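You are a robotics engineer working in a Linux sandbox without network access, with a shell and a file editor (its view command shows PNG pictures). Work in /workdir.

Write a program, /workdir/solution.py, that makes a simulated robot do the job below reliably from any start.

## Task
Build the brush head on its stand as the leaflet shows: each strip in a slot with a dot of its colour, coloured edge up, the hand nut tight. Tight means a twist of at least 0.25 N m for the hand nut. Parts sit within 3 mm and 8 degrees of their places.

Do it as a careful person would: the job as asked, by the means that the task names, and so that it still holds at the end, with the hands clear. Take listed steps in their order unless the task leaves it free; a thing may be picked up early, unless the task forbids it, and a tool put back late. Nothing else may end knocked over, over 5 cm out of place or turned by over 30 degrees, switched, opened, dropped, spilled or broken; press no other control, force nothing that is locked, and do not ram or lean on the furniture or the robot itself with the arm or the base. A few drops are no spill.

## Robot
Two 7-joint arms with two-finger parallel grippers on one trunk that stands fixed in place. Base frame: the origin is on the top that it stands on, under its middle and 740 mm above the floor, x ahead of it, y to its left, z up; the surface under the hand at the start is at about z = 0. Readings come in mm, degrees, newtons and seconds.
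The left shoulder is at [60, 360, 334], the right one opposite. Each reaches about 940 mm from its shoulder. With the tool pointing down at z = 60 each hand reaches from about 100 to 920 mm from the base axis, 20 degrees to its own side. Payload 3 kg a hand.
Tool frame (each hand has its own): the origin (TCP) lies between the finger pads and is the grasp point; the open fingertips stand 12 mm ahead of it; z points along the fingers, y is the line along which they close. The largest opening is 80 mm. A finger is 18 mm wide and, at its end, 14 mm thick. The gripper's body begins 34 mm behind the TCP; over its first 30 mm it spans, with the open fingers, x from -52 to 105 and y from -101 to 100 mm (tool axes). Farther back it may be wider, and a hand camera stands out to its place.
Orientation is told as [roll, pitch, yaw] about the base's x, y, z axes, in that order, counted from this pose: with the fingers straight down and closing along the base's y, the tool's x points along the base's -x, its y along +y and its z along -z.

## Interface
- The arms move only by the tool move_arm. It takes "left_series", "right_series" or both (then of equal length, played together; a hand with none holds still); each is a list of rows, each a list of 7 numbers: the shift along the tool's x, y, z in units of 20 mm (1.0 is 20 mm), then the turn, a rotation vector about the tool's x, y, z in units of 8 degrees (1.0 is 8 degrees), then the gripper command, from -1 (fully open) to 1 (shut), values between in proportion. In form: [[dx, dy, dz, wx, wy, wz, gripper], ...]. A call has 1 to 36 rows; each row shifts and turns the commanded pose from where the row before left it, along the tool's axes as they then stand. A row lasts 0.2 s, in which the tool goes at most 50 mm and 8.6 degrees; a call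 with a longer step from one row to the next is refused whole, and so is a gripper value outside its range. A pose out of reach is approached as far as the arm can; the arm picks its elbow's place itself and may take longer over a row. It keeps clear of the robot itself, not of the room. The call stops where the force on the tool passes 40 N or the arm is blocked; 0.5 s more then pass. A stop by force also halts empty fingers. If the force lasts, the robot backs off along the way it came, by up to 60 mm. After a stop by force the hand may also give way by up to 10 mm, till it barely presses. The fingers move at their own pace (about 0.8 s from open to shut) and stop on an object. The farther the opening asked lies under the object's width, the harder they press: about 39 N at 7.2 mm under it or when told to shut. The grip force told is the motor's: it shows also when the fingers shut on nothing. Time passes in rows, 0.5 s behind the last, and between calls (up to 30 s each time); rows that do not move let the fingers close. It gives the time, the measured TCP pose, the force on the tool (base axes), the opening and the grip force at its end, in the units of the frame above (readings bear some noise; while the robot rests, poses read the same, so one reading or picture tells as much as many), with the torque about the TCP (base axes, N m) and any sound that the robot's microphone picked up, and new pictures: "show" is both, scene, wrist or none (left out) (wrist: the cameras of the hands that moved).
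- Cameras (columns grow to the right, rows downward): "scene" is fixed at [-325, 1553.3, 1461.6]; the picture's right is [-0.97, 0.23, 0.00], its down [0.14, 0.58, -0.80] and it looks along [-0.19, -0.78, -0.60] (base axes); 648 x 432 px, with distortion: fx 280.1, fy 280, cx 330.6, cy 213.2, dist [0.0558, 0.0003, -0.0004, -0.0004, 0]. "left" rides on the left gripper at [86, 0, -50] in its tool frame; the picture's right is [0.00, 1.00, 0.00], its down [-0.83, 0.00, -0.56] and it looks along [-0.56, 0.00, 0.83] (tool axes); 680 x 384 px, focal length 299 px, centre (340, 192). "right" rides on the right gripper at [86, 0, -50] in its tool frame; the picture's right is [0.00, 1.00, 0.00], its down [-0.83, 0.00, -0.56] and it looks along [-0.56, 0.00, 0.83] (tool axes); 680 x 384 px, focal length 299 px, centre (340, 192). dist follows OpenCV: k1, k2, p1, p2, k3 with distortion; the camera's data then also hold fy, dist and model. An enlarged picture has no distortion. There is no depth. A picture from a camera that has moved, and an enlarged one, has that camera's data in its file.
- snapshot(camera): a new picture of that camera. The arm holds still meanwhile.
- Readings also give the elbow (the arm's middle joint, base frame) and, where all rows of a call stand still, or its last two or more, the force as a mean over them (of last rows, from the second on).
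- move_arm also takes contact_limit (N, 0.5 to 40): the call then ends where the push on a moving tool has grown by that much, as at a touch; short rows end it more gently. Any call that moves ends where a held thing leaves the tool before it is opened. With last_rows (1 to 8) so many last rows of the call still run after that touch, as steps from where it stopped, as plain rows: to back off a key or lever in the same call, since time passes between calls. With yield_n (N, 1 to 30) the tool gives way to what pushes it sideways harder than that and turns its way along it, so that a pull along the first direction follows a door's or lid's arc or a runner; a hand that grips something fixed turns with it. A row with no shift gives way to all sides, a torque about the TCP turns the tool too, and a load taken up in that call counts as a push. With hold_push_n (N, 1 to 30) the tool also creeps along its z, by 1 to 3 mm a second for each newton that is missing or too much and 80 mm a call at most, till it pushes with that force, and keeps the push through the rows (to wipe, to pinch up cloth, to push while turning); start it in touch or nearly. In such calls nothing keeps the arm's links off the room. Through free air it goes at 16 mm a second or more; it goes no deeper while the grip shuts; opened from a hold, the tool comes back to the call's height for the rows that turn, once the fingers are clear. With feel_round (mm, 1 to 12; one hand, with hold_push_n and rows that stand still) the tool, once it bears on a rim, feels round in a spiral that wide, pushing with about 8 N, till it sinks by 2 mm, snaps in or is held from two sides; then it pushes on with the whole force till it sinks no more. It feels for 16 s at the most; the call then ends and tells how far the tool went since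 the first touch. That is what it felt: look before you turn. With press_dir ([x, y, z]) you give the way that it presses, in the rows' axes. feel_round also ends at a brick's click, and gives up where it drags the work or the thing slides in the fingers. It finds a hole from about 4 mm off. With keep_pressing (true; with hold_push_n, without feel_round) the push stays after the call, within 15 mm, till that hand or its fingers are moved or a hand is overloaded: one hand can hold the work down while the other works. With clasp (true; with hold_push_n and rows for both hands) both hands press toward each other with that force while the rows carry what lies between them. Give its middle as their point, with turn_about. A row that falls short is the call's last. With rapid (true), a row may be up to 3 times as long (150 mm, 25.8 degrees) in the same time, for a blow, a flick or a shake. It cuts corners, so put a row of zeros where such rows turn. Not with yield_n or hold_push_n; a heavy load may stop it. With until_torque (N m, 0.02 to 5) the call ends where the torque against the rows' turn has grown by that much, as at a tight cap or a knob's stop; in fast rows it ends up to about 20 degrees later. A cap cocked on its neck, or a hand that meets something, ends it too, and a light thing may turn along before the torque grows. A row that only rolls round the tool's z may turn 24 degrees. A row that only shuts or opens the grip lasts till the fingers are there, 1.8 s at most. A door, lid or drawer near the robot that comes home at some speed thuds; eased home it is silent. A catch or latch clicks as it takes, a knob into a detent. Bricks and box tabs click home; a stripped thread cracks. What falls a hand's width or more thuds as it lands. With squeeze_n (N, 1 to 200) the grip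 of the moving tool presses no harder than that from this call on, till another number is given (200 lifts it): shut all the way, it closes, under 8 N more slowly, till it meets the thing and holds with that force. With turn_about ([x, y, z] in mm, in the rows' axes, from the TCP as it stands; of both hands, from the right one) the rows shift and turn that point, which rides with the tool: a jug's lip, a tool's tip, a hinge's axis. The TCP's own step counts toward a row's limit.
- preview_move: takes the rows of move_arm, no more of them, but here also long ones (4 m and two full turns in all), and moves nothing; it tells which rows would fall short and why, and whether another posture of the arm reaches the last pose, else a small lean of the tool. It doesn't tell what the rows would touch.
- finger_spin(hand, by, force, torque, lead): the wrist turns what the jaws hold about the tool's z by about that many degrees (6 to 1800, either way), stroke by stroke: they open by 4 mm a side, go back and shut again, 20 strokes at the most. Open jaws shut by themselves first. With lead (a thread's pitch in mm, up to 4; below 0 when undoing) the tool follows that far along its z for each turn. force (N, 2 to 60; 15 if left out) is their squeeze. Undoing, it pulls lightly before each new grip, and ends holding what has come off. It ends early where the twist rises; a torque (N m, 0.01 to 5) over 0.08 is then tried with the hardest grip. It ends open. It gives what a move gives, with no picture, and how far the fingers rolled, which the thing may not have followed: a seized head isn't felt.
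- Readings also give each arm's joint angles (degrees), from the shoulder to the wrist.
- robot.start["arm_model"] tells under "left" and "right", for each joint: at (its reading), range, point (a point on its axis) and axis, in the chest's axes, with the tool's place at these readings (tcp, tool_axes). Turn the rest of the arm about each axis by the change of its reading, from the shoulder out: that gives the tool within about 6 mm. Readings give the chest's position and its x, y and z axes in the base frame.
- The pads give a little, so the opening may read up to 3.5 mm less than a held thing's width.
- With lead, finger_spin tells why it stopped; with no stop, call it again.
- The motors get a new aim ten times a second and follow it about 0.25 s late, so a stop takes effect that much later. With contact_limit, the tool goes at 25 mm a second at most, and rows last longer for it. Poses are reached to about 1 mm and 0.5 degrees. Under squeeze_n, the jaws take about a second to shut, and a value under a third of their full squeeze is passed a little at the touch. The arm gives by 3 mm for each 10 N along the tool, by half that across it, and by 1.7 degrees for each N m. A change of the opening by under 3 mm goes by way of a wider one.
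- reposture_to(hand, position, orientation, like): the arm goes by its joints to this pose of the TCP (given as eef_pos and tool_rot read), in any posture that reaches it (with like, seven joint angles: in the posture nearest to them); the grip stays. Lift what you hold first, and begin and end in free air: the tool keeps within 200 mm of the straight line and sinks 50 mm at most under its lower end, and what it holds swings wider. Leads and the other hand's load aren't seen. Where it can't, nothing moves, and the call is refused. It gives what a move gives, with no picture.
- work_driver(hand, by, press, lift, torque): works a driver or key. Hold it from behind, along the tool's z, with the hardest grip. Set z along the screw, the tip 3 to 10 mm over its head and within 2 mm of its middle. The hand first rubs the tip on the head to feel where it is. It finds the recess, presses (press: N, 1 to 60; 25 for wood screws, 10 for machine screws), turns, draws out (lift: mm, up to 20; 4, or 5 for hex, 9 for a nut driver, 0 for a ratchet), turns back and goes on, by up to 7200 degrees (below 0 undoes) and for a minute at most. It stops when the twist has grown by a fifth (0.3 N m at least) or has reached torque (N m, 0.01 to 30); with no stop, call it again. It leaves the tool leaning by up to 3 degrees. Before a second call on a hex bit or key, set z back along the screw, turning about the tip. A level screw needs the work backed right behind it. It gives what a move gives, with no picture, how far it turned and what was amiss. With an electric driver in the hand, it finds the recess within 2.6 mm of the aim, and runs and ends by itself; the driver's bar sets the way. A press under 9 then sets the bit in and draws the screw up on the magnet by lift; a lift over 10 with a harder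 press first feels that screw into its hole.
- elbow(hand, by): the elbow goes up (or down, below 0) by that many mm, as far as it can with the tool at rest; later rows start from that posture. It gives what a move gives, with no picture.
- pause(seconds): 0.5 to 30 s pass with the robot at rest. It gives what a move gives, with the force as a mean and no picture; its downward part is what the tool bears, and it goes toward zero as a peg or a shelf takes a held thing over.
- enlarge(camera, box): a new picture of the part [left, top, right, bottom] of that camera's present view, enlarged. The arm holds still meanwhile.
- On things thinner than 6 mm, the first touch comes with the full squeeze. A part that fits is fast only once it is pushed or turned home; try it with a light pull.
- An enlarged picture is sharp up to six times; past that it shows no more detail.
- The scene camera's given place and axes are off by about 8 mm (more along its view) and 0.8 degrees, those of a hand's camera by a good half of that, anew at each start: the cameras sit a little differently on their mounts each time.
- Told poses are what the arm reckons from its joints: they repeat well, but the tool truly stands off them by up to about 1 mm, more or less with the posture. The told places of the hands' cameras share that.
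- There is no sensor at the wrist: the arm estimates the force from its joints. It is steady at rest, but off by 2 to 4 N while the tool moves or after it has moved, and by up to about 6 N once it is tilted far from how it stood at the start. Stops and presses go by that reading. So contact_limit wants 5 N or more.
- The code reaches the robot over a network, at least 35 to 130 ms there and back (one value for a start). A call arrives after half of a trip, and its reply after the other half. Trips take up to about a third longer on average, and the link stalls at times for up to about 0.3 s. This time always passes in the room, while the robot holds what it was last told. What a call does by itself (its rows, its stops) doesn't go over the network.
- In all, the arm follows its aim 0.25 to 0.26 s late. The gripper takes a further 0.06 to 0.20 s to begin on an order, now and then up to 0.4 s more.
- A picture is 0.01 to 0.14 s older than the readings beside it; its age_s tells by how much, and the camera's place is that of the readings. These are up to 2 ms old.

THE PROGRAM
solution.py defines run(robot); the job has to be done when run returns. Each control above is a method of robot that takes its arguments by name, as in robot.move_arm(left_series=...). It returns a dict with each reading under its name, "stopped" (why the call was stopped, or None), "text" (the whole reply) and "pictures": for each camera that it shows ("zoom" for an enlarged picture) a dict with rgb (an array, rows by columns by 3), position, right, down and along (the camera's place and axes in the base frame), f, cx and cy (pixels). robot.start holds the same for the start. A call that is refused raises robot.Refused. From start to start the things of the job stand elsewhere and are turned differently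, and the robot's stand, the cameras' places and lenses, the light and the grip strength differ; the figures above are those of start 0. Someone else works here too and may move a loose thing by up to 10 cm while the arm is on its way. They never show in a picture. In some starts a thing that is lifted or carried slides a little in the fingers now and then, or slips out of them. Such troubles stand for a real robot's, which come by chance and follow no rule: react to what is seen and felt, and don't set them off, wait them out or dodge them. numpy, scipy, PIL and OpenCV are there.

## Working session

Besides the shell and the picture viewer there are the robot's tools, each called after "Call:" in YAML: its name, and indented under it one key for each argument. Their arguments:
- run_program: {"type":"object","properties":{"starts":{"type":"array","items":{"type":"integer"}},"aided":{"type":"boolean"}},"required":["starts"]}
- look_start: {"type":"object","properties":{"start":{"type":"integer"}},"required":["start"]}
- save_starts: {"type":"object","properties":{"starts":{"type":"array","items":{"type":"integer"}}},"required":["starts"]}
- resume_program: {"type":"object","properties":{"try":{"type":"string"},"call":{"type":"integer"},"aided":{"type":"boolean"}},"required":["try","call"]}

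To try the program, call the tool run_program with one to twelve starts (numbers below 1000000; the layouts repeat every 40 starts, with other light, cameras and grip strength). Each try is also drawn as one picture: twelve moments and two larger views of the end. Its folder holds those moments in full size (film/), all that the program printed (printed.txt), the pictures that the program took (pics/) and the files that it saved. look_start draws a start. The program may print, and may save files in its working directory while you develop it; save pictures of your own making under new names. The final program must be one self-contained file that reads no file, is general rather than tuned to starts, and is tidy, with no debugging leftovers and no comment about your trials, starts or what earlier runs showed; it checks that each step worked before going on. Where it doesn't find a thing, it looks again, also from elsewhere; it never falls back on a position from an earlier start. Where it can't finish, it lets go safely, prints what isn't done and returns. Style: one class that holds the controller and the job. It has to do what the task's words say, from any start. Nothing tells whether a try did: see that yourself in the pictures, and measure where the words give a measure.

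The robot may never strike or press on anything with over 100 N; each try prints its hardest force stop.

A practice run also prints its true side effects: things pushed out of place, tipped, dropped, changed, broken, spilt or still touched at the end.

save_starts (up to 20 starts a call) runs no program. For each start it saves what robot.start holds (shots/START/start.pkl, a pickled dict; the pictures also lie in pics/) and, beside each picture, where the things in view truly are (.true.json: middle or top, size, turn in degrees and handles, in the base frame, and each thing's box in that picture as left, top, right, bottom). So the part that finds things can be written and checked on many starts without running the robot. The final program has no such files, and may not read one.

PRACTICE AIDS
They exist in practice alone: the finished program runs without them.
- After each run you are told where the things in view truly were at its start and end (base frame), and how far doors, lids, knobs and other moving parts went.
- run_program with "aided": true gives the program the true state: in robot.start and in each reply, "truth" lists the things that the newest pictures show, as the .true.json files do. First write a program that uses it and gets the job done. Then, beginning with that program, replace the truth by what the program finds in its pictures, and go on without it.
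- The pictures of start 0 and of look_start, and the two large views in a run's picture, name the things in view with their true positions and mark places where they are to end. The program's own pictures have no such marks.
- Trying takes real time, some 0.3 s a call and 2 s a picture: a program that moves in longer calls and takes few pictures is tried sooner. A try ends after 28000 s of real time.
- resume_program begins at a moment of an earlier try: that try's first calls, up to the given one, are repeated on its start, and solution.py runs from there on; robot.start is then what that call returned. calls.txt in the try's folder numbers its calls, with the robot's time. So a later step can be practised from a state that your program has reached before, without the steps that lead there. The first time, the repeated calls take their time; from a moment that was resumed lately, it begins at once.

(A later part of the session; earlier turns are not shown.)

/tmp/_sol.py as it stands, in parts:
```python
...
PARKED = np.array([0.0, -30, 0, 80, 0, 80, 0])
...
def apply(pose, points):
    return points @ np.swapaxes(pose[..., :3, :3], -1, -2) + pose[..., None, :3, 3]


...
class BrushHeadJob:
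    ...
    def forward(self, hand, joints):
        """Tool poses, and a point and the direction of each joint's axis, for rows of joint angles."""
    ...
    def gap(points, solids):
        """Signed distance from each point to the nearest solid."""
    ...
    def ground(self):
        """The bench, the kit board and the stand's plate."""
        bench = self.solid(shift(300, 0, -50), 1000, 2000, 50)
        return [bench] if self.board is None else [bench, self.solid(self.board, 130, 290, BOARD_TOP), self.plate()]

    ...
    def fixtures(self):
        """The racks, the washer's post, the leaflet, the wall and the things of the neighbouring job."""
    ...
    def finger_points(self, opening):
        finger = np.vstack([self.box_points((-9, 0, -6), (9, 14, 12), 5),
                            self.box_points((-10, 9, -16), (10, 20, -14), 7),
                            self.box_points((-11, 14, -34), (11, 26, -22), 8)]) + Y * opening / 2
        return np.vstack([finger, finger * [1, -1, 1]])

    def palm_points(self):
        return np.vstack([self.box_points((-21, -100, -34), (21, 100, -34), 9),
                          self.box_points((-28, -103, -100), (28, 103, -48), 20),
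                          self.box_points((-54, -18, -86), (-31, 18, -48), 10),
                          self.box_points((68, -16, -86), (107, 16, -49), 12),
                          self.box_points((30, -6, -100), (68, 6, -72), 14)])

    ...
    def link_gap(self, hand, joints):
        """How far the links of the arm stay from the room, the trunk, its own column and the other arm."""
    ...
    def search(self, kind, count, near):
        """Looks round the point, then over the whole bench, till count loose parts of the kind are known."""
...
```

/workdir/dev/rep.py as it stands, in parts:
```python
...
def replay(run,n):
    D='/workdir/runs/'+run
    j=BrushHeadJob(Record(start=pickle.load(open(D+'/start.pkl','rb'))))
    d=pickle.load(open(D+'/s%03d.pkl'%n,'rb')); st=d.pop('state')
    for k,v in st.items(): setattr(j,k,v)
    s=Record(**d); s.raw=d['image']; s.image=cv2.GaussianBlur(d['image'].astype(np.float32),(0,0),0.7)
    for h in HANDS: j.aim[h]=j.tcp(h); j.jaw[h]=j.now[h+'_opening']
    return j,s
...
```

View /workdir/runs/023_start29/film.png

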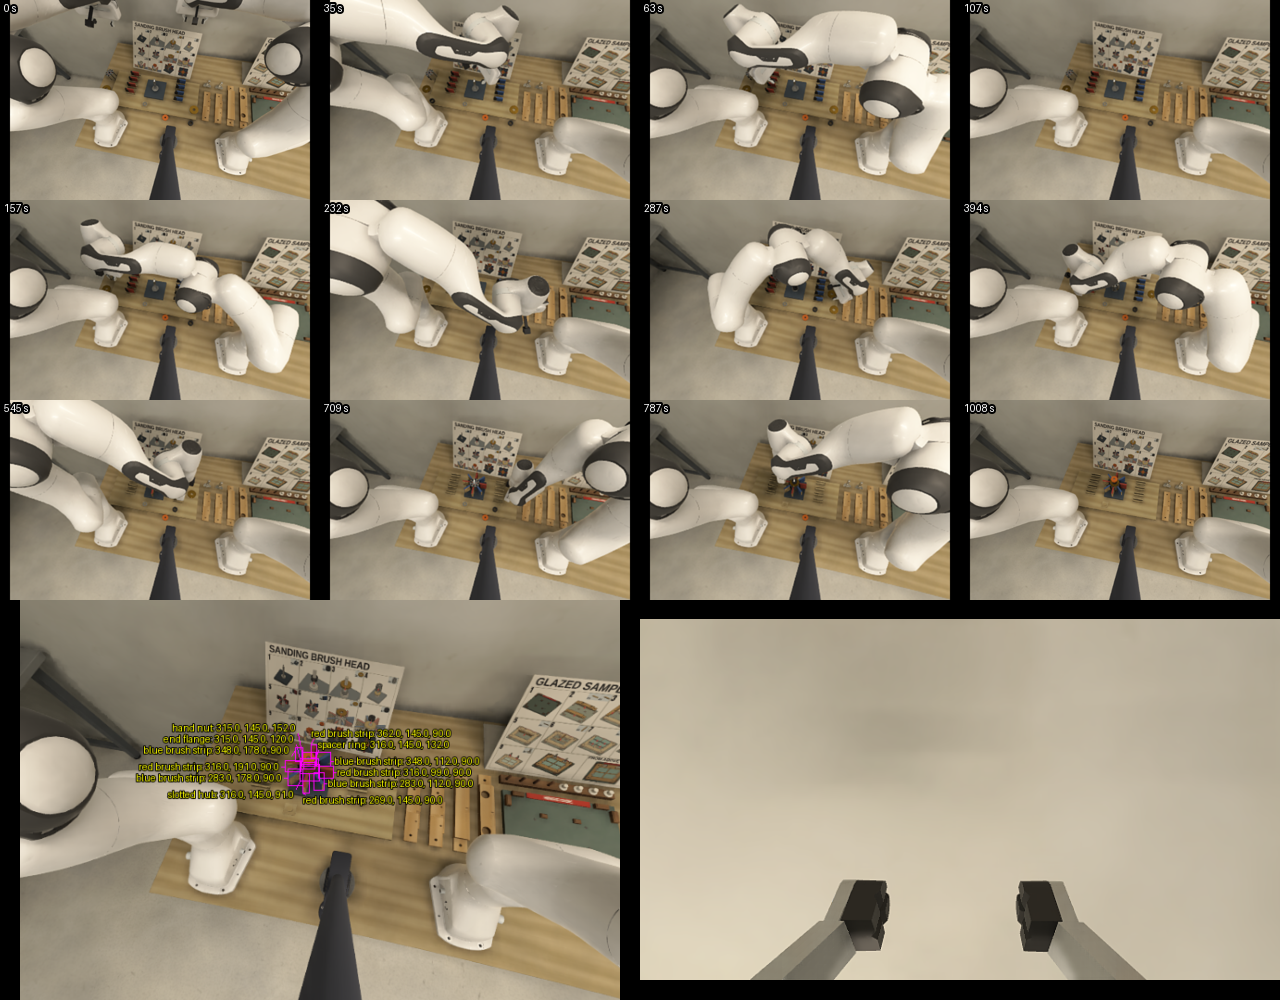

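```bash
cd /workdir/dev; cat > t_s29.py <<'EOF'
from rep import *
import re
j,s=replay('023_start29',90)
print(j.board[:3,3])
for tgt in ([-82.9,19.2,132.4,154.1,-18.6,35.2,-204.6],):
    post=np.linspace(PARKED,tgt,20); poses=j.forward('right',post)[0]
    pts=np.vstack([j.finger_points(22)[::4],j.palm_points()[::2]]); P=apply(poses,pts)
    for q,p,a,g,l in zip(post,poses,P,j.gap(P,j.ground()+j.fixtures()).min(1),j.link_gap('right',post)): print(np.round(q),np.round(p[:3,3]),'maxx %.0f gap %.0f link %.0f'%(a[:,0].max(),g,l))
EOF
python3 t_s29.py; ls ../runs/023_start29 | grep -v "^s[0-9]"; sed -n 428,436p ../runs/023_start29/calls.txt
```

```text
[289.89 145.08   0.  ]
[  0. -30.   0.  80.   0.  80.   0.] [ 430. -360.  893.] maxx 445 gap 241 link 239
[ -4. -27.   7.  84.  -1.  78. -11.] [ 473. -321.  850.] maxx 489 gap 197 link 226
[ -9. -25.  14.  88.  -2.  75. -22.] [ 512. -287.  801.] maxx 536 gap 150 link 215
[-13. -22.  21.  92.  -3.  73. -32.] [ 545. -258.  745.] maxx 587 gap 98 link 173
[-17. -20.  28.  96.  -4.  71. -43.] [ 571. -234.  687.] maxx 630 gap 55 link 138
[-22. -17.  35. 100.  -5.  68. -54.] [ 591. -212.  626.] maxx 662 gap 23 link 109
[-26. -14.  42. 103.  -6.  66. -65.] [ 602. -194.  566.] maxx 681 gap 5 link 88
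[-31. -12.  49. 107.  -7.  63. -75.] [ 606. -177.  506.] maxx 688 gap -2 link 75
[-35.  -9.  56. 111.  -8.  61. -86.] [ 602. -161.  451.] maxx 686 gap -1 link 70
[-39.  -7.  63. 115.  -9.  59. -97.] [ 592. -146.  399.] maxx 674 gap 11 link 72
[ -44.   -4.   70.  119.  -10.   56. -108.] [ 575. -131.  354.] maxx 654 gap 31 link 81
[ -48.   -2.   77.  123.  -11.   54. -118.] [ 553. -116.  314.] maxx 648 gap 38 link 96
[ -52.    1.   84.  127.  -12.   52. -129.] [ 527. -101.  282.] maxx 630 gap 40 link 115
[ -57.    4.   91.  131.  -13.   49. -140.] [499. -86. 256.] maxx 602 gap 42 link 111
[ -61.    6.   98.  135.  -14.   47. -151.] [468. -72. 237.] maxx 573 gap 28 link 114
[ -65.    9.  105.  138.  -15.   45. -162.] [436. -59. 224.] maxx 535 gap 55 link 129
[ -70.   11.  111.  142.  -16.   42. -172.] [404. -47. 217.] maxx 497 gap 87 link 151
[ -74.   14.  118.  146.  -17.   40. -183.] [372. -37. 213.] maxx 476 gap 97 link 141
[ -79.   17.  125.  150.  -18.   38. -194.] [341. -30. 213.] maxx 448 gap 121 link 128
[ -83.   19.  132.  154.  -19.   35. -205.] [311. -25. 215.] maxx 414 gap 148 link 115
calls.txt
film
film.png
fits.pkl
log.txt
pics
printed.txt
solution.py
start.pkl
428 566.8 s move_arm
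429 569.9 s reposture_to
430 572.9 s reposture_to
431 574.4 s move_arm
432 575.6 s reposture_to
433 577.3 s move_arm
434 580.3 s reposture_to
435 582.9 s reposture_to
436 583.0 s preview_move
```

```bash
cd /workdir; grep -n "do_step" runs/023_start33/log.txt | head -5; awk '/> do_step flange/{n++} n==1' runs/023_start33/log.txt | grep -v " fit \|plan_mount" | cut -c1-230 | head -48
```

```text
753: 155.2   99  > do_step ring
806: 198.7  134  < do_step -> None  (1.1s)
807: 198.7  134  > do_step flange
1269: 393.7  260  < do_step -> None  (65.9s)
1270: 393.7  260  > do_step hub
 198.7  134  > do_step flange
 198.7  134    = plan_fetch <flange [283.6 431.    3.9] t0 y-1 s1.00/151> -> (<way right c15 [283.6 431.   15.1] lean12 yaw-121>,<way right c17 [283.6 431.   15.1] lean12 yaw-106>)  (1.2s)
 198.7  134   = stays_in_reach <flange [283.6 431.    3.9] t0 y-1 s1.00/151> -> True  (1.2s)
 198.7  134    = plan_fetch <flange [ 212.  -164.1   16. ] t0 y-117 s1.00/150> -> (<way left c0 [ 212.1 -164.1   25.6] lean0 yaw-117>,<way left c0 [ 212.1 -164.1   25.6] lean0 yaw-132>)  (0.3s)
 198.7  134   = stays_in_reach <flange [ 212.  -164.1   16. ] t0 y-117 s1.00/150> -> True  (0.3s)
 198.7  134   = plan_fetch <flange [283.6 431.    3.9] t0 y-1 s1.00/151> -> [4: <way right c19 [283.6 431.   15.1] lean12 yaw-121>]  (1.5s)
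 198.7  134   > pick <flange [283.6 431.    3.9] t0 y-1 s1.00/151> <way right c19 [283.6 431.   15.1] lean12 yaw-121>
 205.8  136     = swing left [  0. -30.   0.  80.   0.  80.   0.] -> True  (0.0s)
 205.8  137      REFUSED reposture_to it found no way there; nothing moved
 208.5  139      REFUSED reposture_to it found no way there; nothing moved
 208.5  139     = swing right [  66.4   50.5   14.2   63.3  -17.1   56.4 -156.1] [275.5 417.7 215. ] -> False  (0.0s)
 208.5  139    = enter <way right c19 [283.6 431.   15.1] lean12 yaw-121> -> False  (0.1s)
 208.5  139   < pick -> False  (0.1s)
 208.5  139    = plan_fetch <flange [283.6 431.    3.9] t0 y-1 s1.00/151> -> (<way right c17 [283.6 431.   15.1] lean12 yaw-106>,<way right c17 [283.6 431.   16.3] lean12 yaw-106>)  (1.3s)
 208.5  139   = stays_in_reach <flange [283.6 431.    3.9] t0 y-1 s1.00/151> -> True  (1.3s)
 208.5  139    = plan_fetch <flange [ 212.  -164.1   16. ] t0 y-117 s1.00/150> -> (<way left c0 [ 212.1 -164.1   25.6] lean0 yaw-117>,<way left c0 [ 212.1 -164.1   25.6] lean0 yaw-132>)  (0.3s)
 208.5  139   = stays_in_reach <flange [ 212.  -164.1   16. ] t0 y-117 s1.00/150> -> True  (0.3s)
 208.5  139   = plan_fetch <flange [283.6 431.    3.9] t0 y-1 s1.00/151> -> [4: <way right c19 [283.6 431.   15.1] lean12 yaw59>]  (1.6s)
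 208.5  139   > pick <flange [283.6 431.    3.9] t0 y-1 s1.00/151> <way right c19 [283.6 431.   15.1] lean12 yaw59>
 212.7  141      REFUSED reposture_to it found no way there; nothing moved
 214.8  143      REFUSED reposture_to it found no way there; nothing moved
 214.8  143     = swing right [ 66.4  50.5  14.2  63.4 -17.1  56.4  23.9] [275.5 417.7 215. ] -> False  (0.0s)
 214.8  143    = enter <way right c19 [283.6 431.   15.1] lean12 yaw59> -> False  (0.0s)
 214.8  143   < pick -> False  (0.0s)
 214.8  143    = plan_fetch <flange [283.6 431.    3.9] t0 y-1 s1.00/151> -> (<way right c17 [283.6 431.   15.1] lean12 yaw-106>,<way right c17 [283.6 431.   16.3] lean12 yaw-106>)  (1.1s)
 214.8  143   = stays_in_reach <flange [283.6 431.    3.9] t0 y-1 s1.00/151> -> True  (1.1s)
 214.8  143    = plan_fetch <flange [ 212.  -164.1   16. ] t0 y-117 s1.00/150> -> (<way left c0 [ 212.1 -164.1   25.6] lean0 yaw-117>,<way left c0 [ 212.1 -164.1   25.6] lean0 yaw-132>)  (0.3s)
 214.8  143   = stays_in_reach <flange [ 212.  -164.1   16. ] t0 y-117 s1.00/150> -> True  (0.3s)
 214.8  143   = plan_fetch <flange [283.6 431.    3.9] t0 y-1 s1.00/151> -> [4: <way right c20 [283.6 431.   15.1] lean12 yaw-106>]  (1.5s)
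 214.8  143   > pick <flange [283.6 431.    3.9] t0 y-1 s1.00/151> <way right c20 [283.6 431.   15.1] lean12 yaw-106>
 218.7  145      REFUSED reposture_to it found no way there; nothing moved
 221.4  147      REFUSED reposture_to it found no way there; nothing moved
 221.4  147     = swing right [  74.4   42.4   -0.1   76.4   -0.1   49.2 -179.4] [271.6 390.2 215. ] -> False  (0.0s)
 221.4  147    = enter <way right c20 [283.6 431.   15.1] lean12 yaw-106> -> False  (0.0s)
 221.4  147   < pick -> False  (0.1s)
 221.4  147    = plan_fetch <flange [283.6 431.    3.9] t0 y-1 s1.00/151> -> [4: <way right c17 [283.6 431.   15.1] lean12 yaw74>]  (1.7s)
 221.4  147   = stays_in_reach <flange [283.6 431.    3.9] t0 y-1 s1.00/151> -> True  (1.7s)
 221.4  147    = plan_fetch <flange [ 212.  -164.1   16. ] t0 y-117 s1.00/150> -> (<way left c0 [ 212.1 -164.1   25.6] lean0 yaw-117>,<way left c0 [ 212.1 -164.1   25.6] lean0 yaw-132>)  (0.3s)
 221.4  147   = stays_in_reach <flange [ 212.  -164.1   16. ] t0 y-117 s1.00/150> -> True  (0.3s)
 221.4  147   = plan_fetch <flange [283.6 431.    3.9] t0 y-1 s1.00/151> -> [4: <way right c20 [283.6 431.   15.1] lean12 yaw74>]  (1.5s)
 221.4  147   > pick <flange [283.6 431.    3.9] t0 y-1 s1.00/151> <way right c20 [283.6 431.   15.1] lean12 yaw74>
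 225.9  149      REFUSED reposture_to it found no way there; nothing moved
 228.1  151      REFUSED reposture_to it found no way there; nothing moved
 228.1  151     = swing right [74.4 42.4 -0.1 76.4 -0.1 49.2  0.6] [271.6 390.2 215. ] -> False  (0.0s)
 228.1  151    = enter <way right c20 [283.6 431.   15.1] lean12 yaw74> -> False  (0.0s)
 228.1  151   < pick -> False  (0.0s)
 228.1  151    = plan_fetch <flange [283.6 431.    3.9] t0 y-1 s1.00/151> -> [4: <way right c35 [283.6 431.   15.1] lean12 yaw-121>]  (1.7s)
 228.1  151   = stays_in_reach <flange [283.6 431.    3.9] t0 y-1 s1.00/151> -> True  (1.7s)
```

```bash
cd /workdir; awk '/> do_step nut/{n++} n==1' runs/023_start19/log.txt | grep -v " fit \|plan_mount" | cut -c1-290 | head -90
```

```text
 728.0  574  > do_step nut
 728.0  574   = plan_fetch <nut [ 251.5 -193.    20.1] t0 y74 s0.96/159> -> (<way left c0 [ 251.5 -193.1   28.1] lean0 yaw-16>,<way left c0 [ 251.5 -193.1   28.1] lean0 yaw164>)  (0.2s)
 728.0  574   > pick <nut [ 251.5 -193.    20.1] t0 y74 s0.96/159> <way left c0 [ 251.5 -193.1   28.1] lean0 yaw-16>
 732.4  576     = swing right [  0. -30.   0.  80.   0.  80.   0.] -> True  (0.0s)
 735.3  577     = swing left [ 70.9  14.3  -0.  118.1  -0.   47.6  54.5] [ 251.5 -193.1  215. ] -> True  (0.0s)
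 735.3  578    = enter <way left c0 [ 251.5 -193.1   28.1] lean0 yaw-16> -> True  (0.0s)
 736.7  579    > look_again left <nut [ 251.5 -193.    20.1] t0 y74 s0.96/159>
 737.5  581     = is_seen (<shot 110>) <nut [ 251.8 -193.5   20.1] t1 y74 s0.91/95> 0.50 -> True  (0.0s)
 737.5  581    < look_again -> True  (0.1s)
 737.5  581    > close_in left <nut [ 251.6 -193.5   20.2] t0 y74 s0.96/159> [ 251.6 -193.5   28.2]
 741.2  583     = move left [ 251.6 -193.5   28.2] 4 -> True ([250.8, -193.0, 28.2], [-0.3, -1.0, 1.7]) (0.0s)
 741.2  583    < close_in -> True  (0.0s)
 741.2  583    > lift left <nut [ 251.6 -193.5   20.2] t0 y74 s0.96/159>
 745.1  586     = move left [ 251.6 -193.5   64.2] 5 -> True ([250.7, -193.2, 63.7], [-0.9, -0.2, -0.5]) (0.0s)
 746.8  588    < lift -> True  (0.0s)
 746.8  588   < pick -> True  (0.1s)
 746.8  588   > mount_held nut
 746.8  588    > look_in_hand
 746.8  589    < look_in_hand -> True [ 0.8  0.2 -8.   0.4  0.6 90.4] (0.2s)
 749.6  590     = swing left [ 46.4  -4.6   0.7 140.7   0.1  43.3 -13.5] [381.8  14.  229.4] -> True  (0.0s)
 749.6  591    = enter <way left c0 [364.3  45.9 163.4] lean1 yaw-60> -> True  (0.0s)
 751.2  593    > look_at_stand left
 751.2  595    < look_at_stand -> True  (0.1s)
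 751.2  595    > look_in_hand
 751.2  596    < look_in_hand -> True [ 0.3  0.3 -7.9  0.4  0.3 90.5] (0.2s)
 751.2  596    > lower_onto [365.3  45.3 151.7]
 756.0  601        ! move_arm stopped in row 7 (left hand): the force on the tool changed by as much as was asked; the commanded pose now lies on the row's line, as far along as the tool got [] [364.6, 45.5, 169.0] [-1.8, -0.3, -0.2] 37.9
 758.0  601     = move left [364.9  45.5 163.6] 1.80 -> False ([364.6, 45.5, 169.0], [-1.8, -0.3, -0.2]) (0.0s)
 758.0  601    < lower_onto -> True  (0.0s)
 758.0  601    > leave_on_stand <nut [ 251.6 -193.5   20.2] t0 y74 s0.96/159> <way left c0 [364.3  45.9 163.4] lean1 yaw-60> [365.3  45.3 151.7]
 758.0  601     > spin left 1 0.50
 888.8  604        ! finger_spin it turns too hard, or the strokes slip, at about 0.47 N m [] [364.6, 45.1, 160.0] [-0.2, -0.8, -0.5] 58.0
 937.7  604     < spin -> it turns too hard, or the strokes slip, at about 0.47 N m  (0.2s)
 942.4  608     > check_seat left nut [365.3  45.3 151.7] False
 942.4  608      > find_on_stand left nut [365.3  45.3 151.7]
 942.4  609      < find_on_stand -> <nut [365.   45.6 151.4] t0 y46 s0.96/84>  (0.0s)
 942.4  609     < check_seat -> False  (0.0s)
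 942.4  609    < leave_on_stand -> False  (0.2s)
 942.4  609   < mount_held -> False  (0.9s)
 942.4  609   = plan_fetch <nut [365.   45.6 151.4] t0 y46 s0.96/84> -> ()  (0.2s)
 942.4  609   > shift_part <nut [365.   45.6 151.4] t0 y46 s0.96/84>
 942.4  609     = plan_set_down left <nut [365.   45.6 151.4] t0 y46 s0.96/84> [-0.  0.  8.] -> (<way left c0 [ 251.9 -194.3   28.3] lean0 yaw-30>)  (0.3s)
 942.4  609     = plan_set_down left <nut [365.   45.6 151.4] t0 y46 s0.96/84> [0. 0. 8.] -> (<way left c0 [ 251.9 -194.3   28.3] lean0 yaw-30>)  (0.3s)
 942.4  609     = plan_set_down right <nut [365.   45.6 151.4] t0 y46 s0.96/84> [0. 0. 8.] -> (<way right c1 [252.3 165.7  28.3] lean0 yaw0>)  (0.3s)
 942.4  609     = plan_set_down right <nut [365.   45.6 151.4] t0 y46 s0.96/84> [0. 0. 8.] -> (<way right c1 [252.3 165.7  28.3] lean0 yaw0>)  (0.3s)
 942.4  609    = plan_shift <nut [365.   45.6 151.4] t0 y46 s0.96/84> -> [4: <way left c0 [365.   45.6 159.4] lean0 yaw-179>]  (1.5s)
 942.4  609    > pick <nut [365.   45.6 151.4] t0 y46 s0.96/84> <way left c0 [365.   45.6 159.4] lean0 yaw-179>
 949.0  611      = swing left [  46.   -10.8    0.   146.6   -0.4   44.  -133.1] [364.5  45.6 235.4] -> True  (0.0s)
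 949.0  612     = enter <way left c0 [365.   45.6 159.4] lean0 yaw-179> -> True  (0.0s)
 949.9  613     > look_again left <nut [365.   45.6 151.4] t0 y46 s0.96/84>
 950.6  615      = is_seen (<shot 116>) <nut [364.4  45.7 150.9] t0 y46 s0.94/95> 0.50 -> True  (0.0s)
 950.6  615     < look_again -> True  (0.1s)
 950.6  615     > close_in left <nut [364.7  45.7 151.3] t0 y46 s0.96/84> [364.7  45.7 159.3]
 954.5  617      = move left [364.7  45.7 159.3] 4 -> True ([364.5, 45.6, 158.7], [-0.4, 0.7, -0.7]) (0.0s)
 954.5  617     < close_in -> True  (0.0s)
 954.5  617     > lift left <nut [364.7  45.7 151.3] t0 y46 s0.96/84>
 954.5  617      > spin left -1 1.00
1087.5  620         ! finger_spin it has come off its thread and is still held [] [364.0, 45.1, 174.1] [-1.0, 0.5, 0.0] 37.7
1147.8  620      < spin -> it has come off its thread and is still held  (0.2s)
1151.3  623      = move left [364.   45.1 210.1] 5 -> True ([364.1, 45.2, 209.7], [0.4, -0.5, 0.1]) (0.0s)
1152.1  625     < lift -> True  (0.2s)
1152.1  625    < pick -> True  (0.3s)
1152.1  625    > look_in_hand
1152.1  626    < look_in_hand -> True [   1.2   -0.    -7.6    1.5    0.5 -130.8] (0.0s)
1152.1  626    > set_down
1152.1  626      = plan_set_down left <nut [364.7  45.7 151.3] t0 y46 s0.96/84> [-1.2 -0.   7.6] 24 -> [24: <way left c0 [ 251.9 -193.2   28.2] lean1 yaw-90>]  (0.5s)
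1152.1  626      = plan_fetch <nut [ 251.9 -194.3   20.3] t1 y139 s0.00/0> -> (<way left c0 [ 251.8 -194.3   28.3] lean1 yaw4>,<way left c0 [ 251.8 -194.3   28.3] lean1 yaw-176>)  (0.2s)
1152.1  626     = choose_set_down <nut [364.7  45.7 151.3] t0 y46 s0.96/84> -> <way left c0 [ 251.9 -193.2   28.2] lean1 yaw-90>  (0.7s)
1156.3  627      = swing left [ 71.1  13.7  -0.2 116.7  -0.3  50.5 -18.8] [ 251.9 -193.2  227. ] -> True  (0.0s)
1156.3  628     = enter <way left c0 [ 251.9 -193.2   28.2] lean1 yaw-90> -> True  (0.0s)
1159.0  630     > look_in_hand
1159.0  631     < look_in_hand -> True [   0.6    0.6   -7.9    0.7    0.5 -129.9] (0.2s)
1161.4  632     = move left [ 251.9 -193.2   44.2] 10 -> True ([252.3, -193.5, 44.2], [-2.0, 0.5, -1.0]) (0.0s)
1163.6  633     = move left [ 251.9 -193.2   28.2] 2 -> True ([251.9, -193.2, 28.7], [-0.7, -0.1, 1.4]) (0.0s)
1167.7  636     > examine nut [ 251.9 -194.3   20.3] 3 <nut [ 251.9 -194.3   20.3] t1 y139 s0.00/0>
1167.7  637      = is_seen (<shot 119>) <nut [ 252.2 -192.7   19.7] t0 y5 s0.98/95> 0.52 -> True  (0.0s)
1173.4  638        = swing left [  70.7   11.9    0.   122.4    0.    38.  -180.1] [ 255.8 -200.1  223.6] -> True  (0.0s)
1173.4  638       = enter <way left c6 [ 255.8 -200.1  223.6] lean8 yaw109> -> True  (0.0s)
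1174.2  639      = go_see [ 252.2 -192.7   19.7] (<shot 119>) None -> left  (0.2s)
1174.2  640      = is_seen (<shot 119>,<shot 120>) <nut [ 252.2 -192.6   19.8] t0 y140 s0.95/180> 0.52 -> True  (0.0s)
1174.2  640      = is_seen (<shot 119>,<shot 120>) <nut [ 252.2 -192.6   19.8] t0 y140 s0.95/180> 0.60 -> True  (0.0s)
1174.2  640     < examine -> <nut [ 252.2 -192.6   19.8] t0 y140 s0.95/180>  (3.1s)
1174.2  640    < set_down -> None  (4.1s)
1174.2  640   < shift_part -> None  (6.0s)
1174.2  640   = plan_fetch <nut [ 252.2 -192.6   19.8] t0 y140 s0.95/180> -> (<way left c0 [ 252.2 -192.6   27.8] lean0 yaw-40>,<way left c0 [ 252.2 -192.6   27.8] lean0 yaw140>)  (0.2s)
1174.2  640   > pick <nut [ 252.2 -192.6   19.8] t0 y140 s0.95/180> <way left c0 [ 252.2 -192.6   27.8] lean0 yaw-40>
1183.5  642     = swing left [ 70.8  14.3  -0.  118.1  -0.   47.6  30.4] [ 252.2 -192.7  215. ] -> True  (0.0s)
1183.5  643    = enter <way left c0 [ 252.2 -192.6   27.8] lean0 yaw-40> -> True  (0.0s)
1185.0  644    > look_again left <nut [ 252.2 -192.6   19.8] t0 y140 s0.95/180>
1185.8  646     = is_seen (<shot 121>) <nut [ 252.7 -193.2   20. ] t1 y140 s0.92/95> 0.50 -> True  (0.0s)
```

```bash
cd /workdir; cat > dev/t_ref.py <<'EOF'
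import re,glob,numpy as np,cv2
R=[]
for f in glob.glob('/workdir/runs/02[0-9]_*/log.txt'):
    ref=0
    for l in open(f):
        if 'REFUSED reposture' in l: ref+=1
        m=re.search(r'= swing (\w+) \[([^\]]*)\] \[([^\]]*)\] -> (\w+)',l)
        if m:
            q=np.array(m.group(2).split(),float); p=np.array(m.group(3).split(),float)
            R.append((m.group(1),q,p,m.group(4)=='True',ref,f.split('/')[-2]))
        if '= swing' in l: ref=0
print(len(R),'failed',sum(not r[3] for r in R),'refused once',sum(r[4]>0 for r in R))
im=np.full((700,1300,3),255,np.uint8)
for r in sorted(R,key=lambda r:(not r[3],r[4])):
    s=1 if r[0]=='right' else -1
    col=(200,200,200) if r[3] and not r[4] else (0,160,255) if r[3] else (0,0,255) if r[4] else (255,0,0)
    cv2.circle(im,(int(600+s*r[2][1]),int(690-r[2][0])),3,col,-1)
for y in (-360,360): cv2.circle(im,(600+y,630),60,(0,0,0),1)
cv2.imwrite('/workdir/pics/m1.png',im)
np.set_printoptions(precision=0,suppress=True,linewidth=200)
seen=set()
for r in R:
    if not r[3] and r[4]:
        k=(r[0],*np.round(r[2]/30))
        if k not in seen: seen.add(k); print(r[5],r[0],r[2],r[1],r[4])
EOF
python3 dev/t_ref.py
```

```text
3523 failed 91 refused once 45
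022_start23 left [380. 362. 235.] [-50. -42.  58. 156.  21.  64. 116.] 1
022_start35 left [  54. -112.  220.] [ 86.   9.   2. 122.   8.  74.  15.] 2
022_start35 left [  30. -116.  220.] [ 40.  19.  57. 119. -14.  77.  11.] 2
022_start35 right [ 52. 122. 221.] [ 86.  11.   2. 120.   8.  74.  15.] 2
023_start11 left [ 250. -103.  215.] [ 77.  32.  -4.  93. -12. 105. -15.] 2
023_start11 right [370. 433. 227.] [ 81.  54. -16.  62. -15.  41.  54.] 2
023_start11 right [252.   2. 227.] [ 74. -20.  -7. 164.  68.  11. -88.] 2
023_start11 right [246.  56. 227.] [  20.   11.   57.  126.  -32.   78. -206.] 2
023_start11 right [380. 426. 227.] [ 58.  50.  12.  70.  10.  30. -34.] 2
023_start11 right [380. 336. 227.] [ 48.  35.  19.  97.  14.  20. -41.] 2
023_start11 right [201. 104. 227.] [  61.   13.   21.  118.  -25.   80. -206.] 2
023_start11 right [159.  -4. 215.] [  85.   -4.   -1.  141.  -20.   73. -205.] 2
023_start11 right [159.  26. 215.] [  87.    0.   -3.  135.  -20.   74. -205.] 2
023_start11 right [240. -45. 227.] [ 36. -32.  37. 168. -28.  29.  93.] 2
023_start11 right [159. -34. 215.] [  81.   -9.    2.  147.  -20.   72. -205.] 2
023_start11 right [159.  56. 215.] [  89.    5.   -4.  130.  -19.   75. -206.] 2
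023_start11 right [201. 134. 227.] [  65.   17.   18.  111.  -25.   82. -206.] 1
023_start11 right [159.  86. 215.] [  64.   10.   22.  123.  -22.   78. -203.] 2
023_start33 right [276. 418. 215.] [  66.   50.   14.   63.  -17.   56. -156.] 2
023_start33 right [272. 390. 215.] [  74.   42.   -0.   76.   -0.   49. -179.] 2
023_start29 left [202. -34. 227.] [ 89.  10.  -6. 124. -26.  89. -26.] 2
```

View /workdir/pics/m1.png

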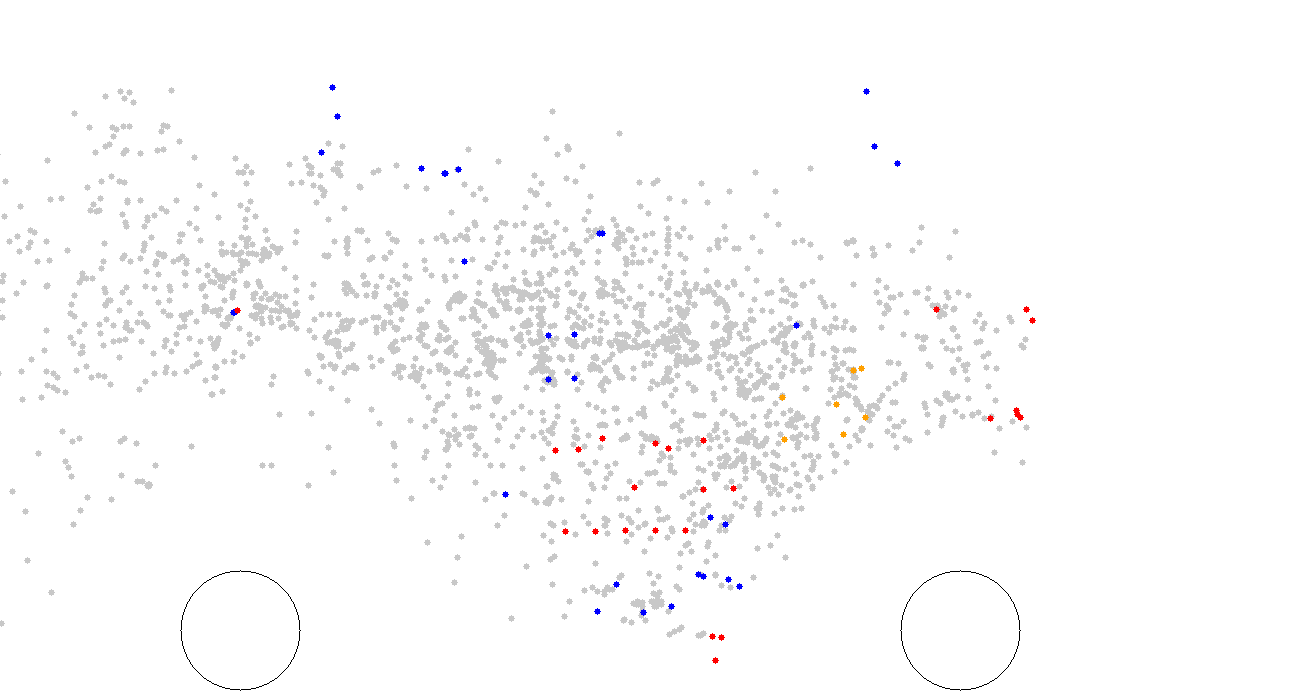

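```bash
cd /workdir; sed -n '3449,$p' runs/023_start11/log.txt | grep -v " fit \|plan_mount\|plan_set_down\|is_seen\|= enter\|< look_again -> True\|> look_\|> close_in\|> lift\|< close_in -> True\|< lift -> True\|> examine\|go_see\|    = plan_fetch\|    = plan_shift" | cut -c1-210 | awk 'NR<=62 || NR>=132' | head -125
```

```text
 982.5  720  > do_step red
 982.5  720   = plan_fetch <red [424.9 354.4  31.3] t72 y-90 s0.96/118> -> ()  (0.0s)
 982.5  720   > shift_part <red [424.9 354.4  31.3] t72 y-90 s0.96/118>
 982.5  720    > pick <red [424.9 354.4  31.3] t72 y-90 s0.96/118> <way left c54 [427.1 354.4  44.3] lean28 yaw-0>
 989.8  722      = swing left [  0.7   1.6  -0.  132.6   0.2  74.2   0.5] [462.8 354.2 215. ] -> True  (0.0s)
 991.8  726    < pick -> False  (0.1s)
 991.8  726   < shift_part -> None  (4.0s)
 991.8  726   = plan_fetch <red [425.2 353.4  31.3] t82 y-89 s0.96/118> -> ()  (0.0s)
 991.8  726   > shift_part <red [425.2 353.4  31.3] t82 y-89 s0.96/118>
 991.8  726    > pick <red [425.2 353.4  31.3] t82 y-89 s0.96/118> <way left c89 [423.6 352.3  43. ] lean32 yaw-95>
1005.6  730      = swing left [  -8.9  -13.9   -8.3  153.4   34.5   57.  -134.4] [425.  392.3 215. ] -> True  (0.0s)
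1007.8  734     < look_again -> False  (0.1s)
1009.2  735    < pick -> False  (0.1s)
1009.2  735   < shift_part -> None  (7.6s)
1009.2  735   > search red 1 [425.2 353.4  31.3]
1014.5  738      = swing left [  1.   -4.9  -0.  124.1  -0.   86.4  -0. ] [480.6 352.9 316.2] -> True  (0.0s)
1015.2  739    = go_look (left,right) [425.2 353.4   0. ] 400 0 0 -> left  (0.1s)
1021.3  742       = swing left [ -17.   -15.2   -0.9  154.2   20.6   48.3 -123.8] [428.7 443.2 212.1] -> True  (0.0s)
1022.0  744    < examine -> <red [427.  353.2  28. ] t90 y-90 s0.94/154>  (4.2s)
1022.0  744   < search -> True  (4.9s)
1022.0  744   = plan_fetch <red [427.  353.2  28. ] t90 y-90 s0.94/154> -> ()  (0.0s)
1022.0  744   > shift_part <red [427.  353.2  28. ] t90 y-90 s0.94/154>
1022.0  744    > pick <red [427.  353.2  28. ] t90 y-90 s0.94/154> <way left c94 [427.  353.1  36.9] lean0 yaw180>
1035.2  746      = swing left [   1.4  -20.7   -0.2  160.    -0.6   40.7 -178.6] [426.8 352.7 215. ] -> True  (0.0s)
1041.1  752      = move left [426.7 352.9  36.9] 4 -> True ([426.8, 352.8, 36.6], [-2.6, 0.8, -1.4]) (0.0s)
1045.0  755      = move left [426.7 352.9  72.9] 5 -> True ([427.0, 352.5, 72.6], [-0.6, 0.9, -0.8]) (0.0s)
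1046.6  757    < pick -> True  (0.1s)
1046.6  758    < look_in_hand -> True [  0.5   1.1  -8.3 -68.7 -69.2  69.5] (0.0s)
1046.6  758    > set_down
1046.6  758     = choose_set_down <red [426.6 353.   28. ] t90 y-90 s0.94/154> -> <way left c102 [251.9 -46.5  25.7] lean0 yaw30>  (43.9s)
1083.8  759      = swing left [ 64.9  -7.7  -0.  144.7  -0.7  43.1  95.4] [251.9 -46.5 227. ] -> True  (0.0s)
1086.4  763     < look_in_hand -> True [  0.3   0.2  -8.3 -68.6 -69.1  69.4] (0.0s)
1088.7  764     = move left [251.9 -46.5  41.7] 10 -> True ([251.8, -46.3, 41.9], [-1.3, 1.4, -1.6]) (0.0s)
1090.8  765     = move left [251.9 -46.5  25.7] 2 -> True ([252.0, -46.9, 26.1], [1.4, -0.2, -1.0]) (0.0s)
1101.5  770        = swing left [ 66.6  -5.6  -0.8 142.6  -9.   47.3 -52.7] [256.6 -41.4 220. ] -> True  (0.0s)
1102.3  772     < examine -> <red [252.3 -47.6  16.2] t90 y120 s0.89/187>  (5.5s)
1102.3  772    < set_down -> None  (49.5s)
1102.3  772   < shift_part -> None  (57.2s)
1102.3  772   = plan_fetch <red [252.3 -47.6  16.2] t90 y120 s0.89/187> -> ()  (0.0s)
1102.3  772   > shift_part <red [252.3 -47.6  16.2] t90 y120 s0.89/187>
1102.3  772    = plan_drag <red [252.3 -47.6  16.2] t90 y120 s0.89/187> -> (<way left c-33 [116.9 -59.6  32.9] lean0 yaw105>,<way right c-33 [174.5  -2.   32.9] lean0 yaw165>)  (3.8s)
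1102.3  772    > drag <red [252.3 -47.6  16.2] t90 y120 s0.89/187> <way left c-33 [116.9 -59.6  32.9] lean0 yaw105>
1118.0  774      = swing left [  70.7   -7.1    0.   146.2    0.    41.  -184.3] [206.9 -59.7 215. ] -> True  (0.0s)
1120.0  777        ! move_arm stopped in row 15 (left hand): the force on the tool changed by as much as was asked; the commanded pose now lies on the row's line, as far along as the tool got [] [207.1, -59.8, 
1123.7  777     = move left [206.9 -59.7  28.9] 2 -> False ([207.1, -59.8, 33.1], [-0.9, 1.2, -0.8]) (0.0s)
1124.6  779        ! move_arm stopped in row 9 (left hand): the force on the tool changed by as much as was asked; the commanded pose now lies on the row's line, as far along as the tool got [] [170.1, -59.7, 3
1127.5  779     = move left [117.1 -59.6  30.9] 5 -> False ([170.1, -59.7, 32.5], [-2.8, 1.5, 5.6]) (0.0s)
1137.0  782        = swing left [ 66.2  -5.2  -0.  141.3  -0.   51.5  -0.1] [237.1 -41.6 220. ] -> True  (0.0s)
1137.8  784     < examine -> <red [240.4 -48.4  16.1] t90 y120 s0.87/202>  (5.2s)
1137.8  784    < drag -> None  (5.3s)
1137.8  784   < shift_part -> None  (12.6s)
1137.8  784   = plan_fetch <red [240.4 -48.4  16.1] t90 y120 s0.87/202> -> ()  (0.0s)
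1137.8  784   > shift_part <red [240.4 -48.4  16.1] t90 y120 s0.87/202>
1137.8  784    > pick <red [240.4 -48.4  16.1] t90 y120 s0.87/202> <way right c124 [231.3 -32.8  27.8] lean28 yaw120>
1150.3  786      = swing left [  0. -30.   0.  80.   0.  80.   0.] -> True  (0.0s)
1153.1  787      = swing right [ 71.1 -10.2   6.1 148.4 -27.1  59.4 -27.6] [205.3  -8.9 215. ] -> True  (0.0s)
1159.1  793      = move right [231.7 -30.8  27.8] 4 -> True ([231.4, -31.3, 27.6], [0.5, 0.9, 3.2]) (0.0s)
1162.8  796      = move right [231.7 -30.8  63.8] 5 -> True ([231.7, -30.3, 63.8], [0.4, -1.4, 0.2]) (0.0s)
1164.4  798    < pick -> True  (0.1s)
1164.4  799    < look_in_hand -> True [-11.4   0.6 -17.9 -80.9 -19.9 -20.6] (0.0s)
1164.4  799    > set_down
1164.4  799     = choose_set_down <red [240.7 -46.4  16.1] t90 y120 s0.87/202> -> <way right c85 [266.5 -45.9  42.7] lean11 yaw0>  (24.0s)
1394.5  885      = move right [249.  -43.3  27.9] 4 -> True ([249.5, -44.0, 28.3], [0.9, -0.5, 0.5]) (0.0s)
1398.4  888      = move right [249.  -43.3  63.9] 5 -> True ([248.6, -44.3, 64.3], [1.8, 0.3, -0.8]) (0.0s)
1400.0  890    < pick -> True  (0.2s)
1400.0  891    < look_in_hand -> True [ 10.   -0.4  -7.1 -29.4  29.7 -85.1] (0.0s)
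1400.0  891    > set_down
1400.0  891     = choose_set_down <red [249.  -43.3  16.5] t90 y-180 s0.90/166> -> <way right c25 [369.9 432.6  37.7] lean34 yaw30>  (1.2s)
1400.0  892       REFUSED reposture_to it found no way there; nothing moved
1400.0  893       REFUSED reposture_to it found no way there; nothing moved
1400.0  893      = swing right [ 81.4  53.9 -16.4  62.4 -15.2  40.8  53.9] [369.9 432.6 227. ] -> False  (0.1s)
1400.0  893     = choose_set_down <red [249.  -43.3  16.5] t90 y-180 s0.90/166> -> <way right c23 [251.5   2.5  37.7] lean34 yaw90>  (1.0s)
1400.0  894       REFUSED reposture_to it found no way there; nothing moved
1400.0  895       REFUSED reposture_to it found no way there; nothing moved
1400.0  895      = swing right [ 74.1 -19.5  -6.9 163.5  67.7  11.2 -87.5] [251.5   2.5 227. ] -> False  (0.1s)
1400.0  895     = choose_set_down <red [249.  -43.3  16.5] t90 y-180 s0.90/166> -> <way right c27 [246.1  55.5  37.7] lean34 yaw-60>  (1.0s)
1400.0  896       REFUSED reposture_to it found no way there; nothing moved
1400.0  897       REFUSED reposture_to it found no way there; nothing moved
1400.0  897      = swing right [  19.7   11.2   56.9  125.8  -31.9   78.1 -206.5] [246.1  55.5 227. ] -> False  (0.1s)
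1400.0  897     = choose_set_down <red [249.  -43.3  16.5] t90 y-180 s0.90/166> -> <way right c33 [380.4 426.2  37.7] lean34 yaw90>  (1.0s)
1400.0  898       REFUSED reposture_to it found no way there; nothing moved
1400.0  899       REFUSED reposture_to it found no way there; nothing moved
1400.0  899      = swing right [ 58.4  50.   12.2  70.5  10.   29.8 -33.6] [380.4 426.2 227. ] -> False  (0.1s)
1400.0  899     = choose_set_down <red [249.  -43.3  16.5] t90 y-180 s0.90/166> -> <way right c33 [380.4 426.2  37.7] lean34 yaw90>  (1.0s)
1400.0  900       REFUSED reposture_to it found no way there; nothing moved
1400.0  901       REFUSED reposture_to it found no way there; nothing moved
1400.0  901      = swing right [ 48.1  35.1  19.2  97.4  14.4  19.5 -41.2] [380.4 336.1 227. ] -> False  (0.1s)
1400.0  901     = choose_set_down <red [249.  -43.3  16.5] t90 y-180 s0.90/166> -> <way right c29 [246.1  25.5  37.7] lean34 yaw-60>  (1.0s)
1400.0  902       REFUSED reposture_to it found no way there; nothing moved
1400.0  903       REFUSED reposture_to it found no way there; nothing moved
1400.0  903      = swing right [  61.3   12.8   20.6  117.9  -24.7   79.7 -206.5] [201.  103.5 227. ] -> False  (0.1s)
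1400.0  903     = choose_set_down <red [249.  -43.3  16.5] t90 y-180 s0.90/166> -> <way right c30 [159.   -4.3  25.7] lean34 yaw-60>  (1.0s)
1400.0  904       REFUSED reposture_to it found no way there; nothing moved
1400.0  905       REFUSED reposture_to it found no way there; nothing moved
1400.0  905      = swing right [  84.7   -4.1   -1.   141.   -20.3   72.6 -205. ] [159.   -4.3 215. ] -> False  (0.1s)
1400.0  905     = choose_set_down <red [249.  -43.3  16.5] t90 y-180 s0.90/166> -> <way right c30 [159.1  25.7  25.7] lean34 yaw-60>  (1.0s)
1400.0  906       REFUSED reposture_to it found no way there; nothing moved
1400.0  907       REFUSED reposture_to it found no way there; nothing moved
1400.0  907      = swing right [  87.     0.5   -2.8  135.4  -19.9   73.6 -205.2] [159.1  25.7 215. ] -> False  (0.1s)
1400.0  907  > withdraw
1400.0  907   > set_down
1400.0  907    = choose_set_down <red [249.  -43.3  16.5] t90 y-180 s0.90/166> -> <way right c30 [239.5 -44.9  37.7] lean34 yaw0>  (1.0s)
1400.0  908      REFUSED reposture_to it found no way there; nothing moved
1400.0  909      REFUSED reposture_to it found no way there; nothing moved
1400.0  909     = swing right [ 35.5 -32.1  36.9 168.  -27.5  29.   93. ] [239.5 -44.9 227. ] -> False  (0.1s)
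1400.0  909    = choose_set_down <red [249.  -43.3  16.5] t90 y-180 s0.90/166> -> <way right c30 [158.9 -34.3  25.7] lean34 yaw-60>  (1.0s)
1400.0  910      REFUSED reposture_to it found no way there; nothing moved
1400.0  911      REFUSED reposture_to it found no way there; nothing moved
1400.0  911     = swing right [  81.2   -9.     1.9  146.6  -20.3   71.7 -205.4] [158.9 -34.3 215. ] -> False  (0.1s)
1400.0  911    = choose_set_down <red [249.  -43.3  16.5] t90 y-180 s0.90/166> -> <way right c30 [159.1  55.7  25.7] lean34 yaw-60>  (1.0s)
1400.0  912      REFUSED reposture_to it found no way there; nothing moved
1400.0  913      REFUSED reposture_to it found no way there; nothing moved
1400.0  913     = swing right [  88.9    5.1   -4.4  129.5  -19.2   74.9 -205.6] [159.1  55.7 215. ] -> False  (0.1s)
1400.0  913    = choose_set_down <red [249.  -43.3  16.5] t90 y-180 s0.90/166> -> <way right c30 [246.1  55.5  37.7] lean34 yaw-60>  (1.0s)
1400.0  914      REFUSED reposture_to it found no way there; nothing moved
1400.0  914     = swing right [  65.1   17.4   17.7  111.1  -24.9   81.9 -206.5] [201.1 133.5 227. ] -> False  (0.1s)
1400.0  914    = choose_set_down <red [249.  -43.3  16.5] t90 y-180 s0.90/166> -> <way right c31 [159.2  85.7  25.7] lean34 yaw-60>  (1.1s)
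1400.0  915      REFUSED reposture_to it found no way there; nothing moved
1400.0  916      REFUSED reposture_to it found no way there; nothing moved
1400.0  916     = swing right [  64.    10.3   21.6  123.1  -22.3   77.8 -203. ] [159.2  85.7 215. ] -> False  (0.1s)
1400.0  916    = choose_set_down <red [249.  -43.3  16.5] t90 y-180 s0.90/166> -> <way right c31 [241.  -21.1  37.7] lean34 yaw30>  (1.1s)
1400.0  917      REFUSED reposture_to it found no way there; nothing moved
1400.0  917     = swing right [-54.7  54.2 116.2 165.4 -94.5  61.5  99.4] [241.  -21.1 227. ] -> False  (0.1s)
1400.0  917    = choose_set_down <red [249.  -43.3  16.5] t90 y-180 s0.90/166> -> <way right c35 [241.2  68.9  37.7] lean34 yaw30>  (1.1s)
1400.0  918      REFUSED reposture_to it found no way there; nothing moved
```

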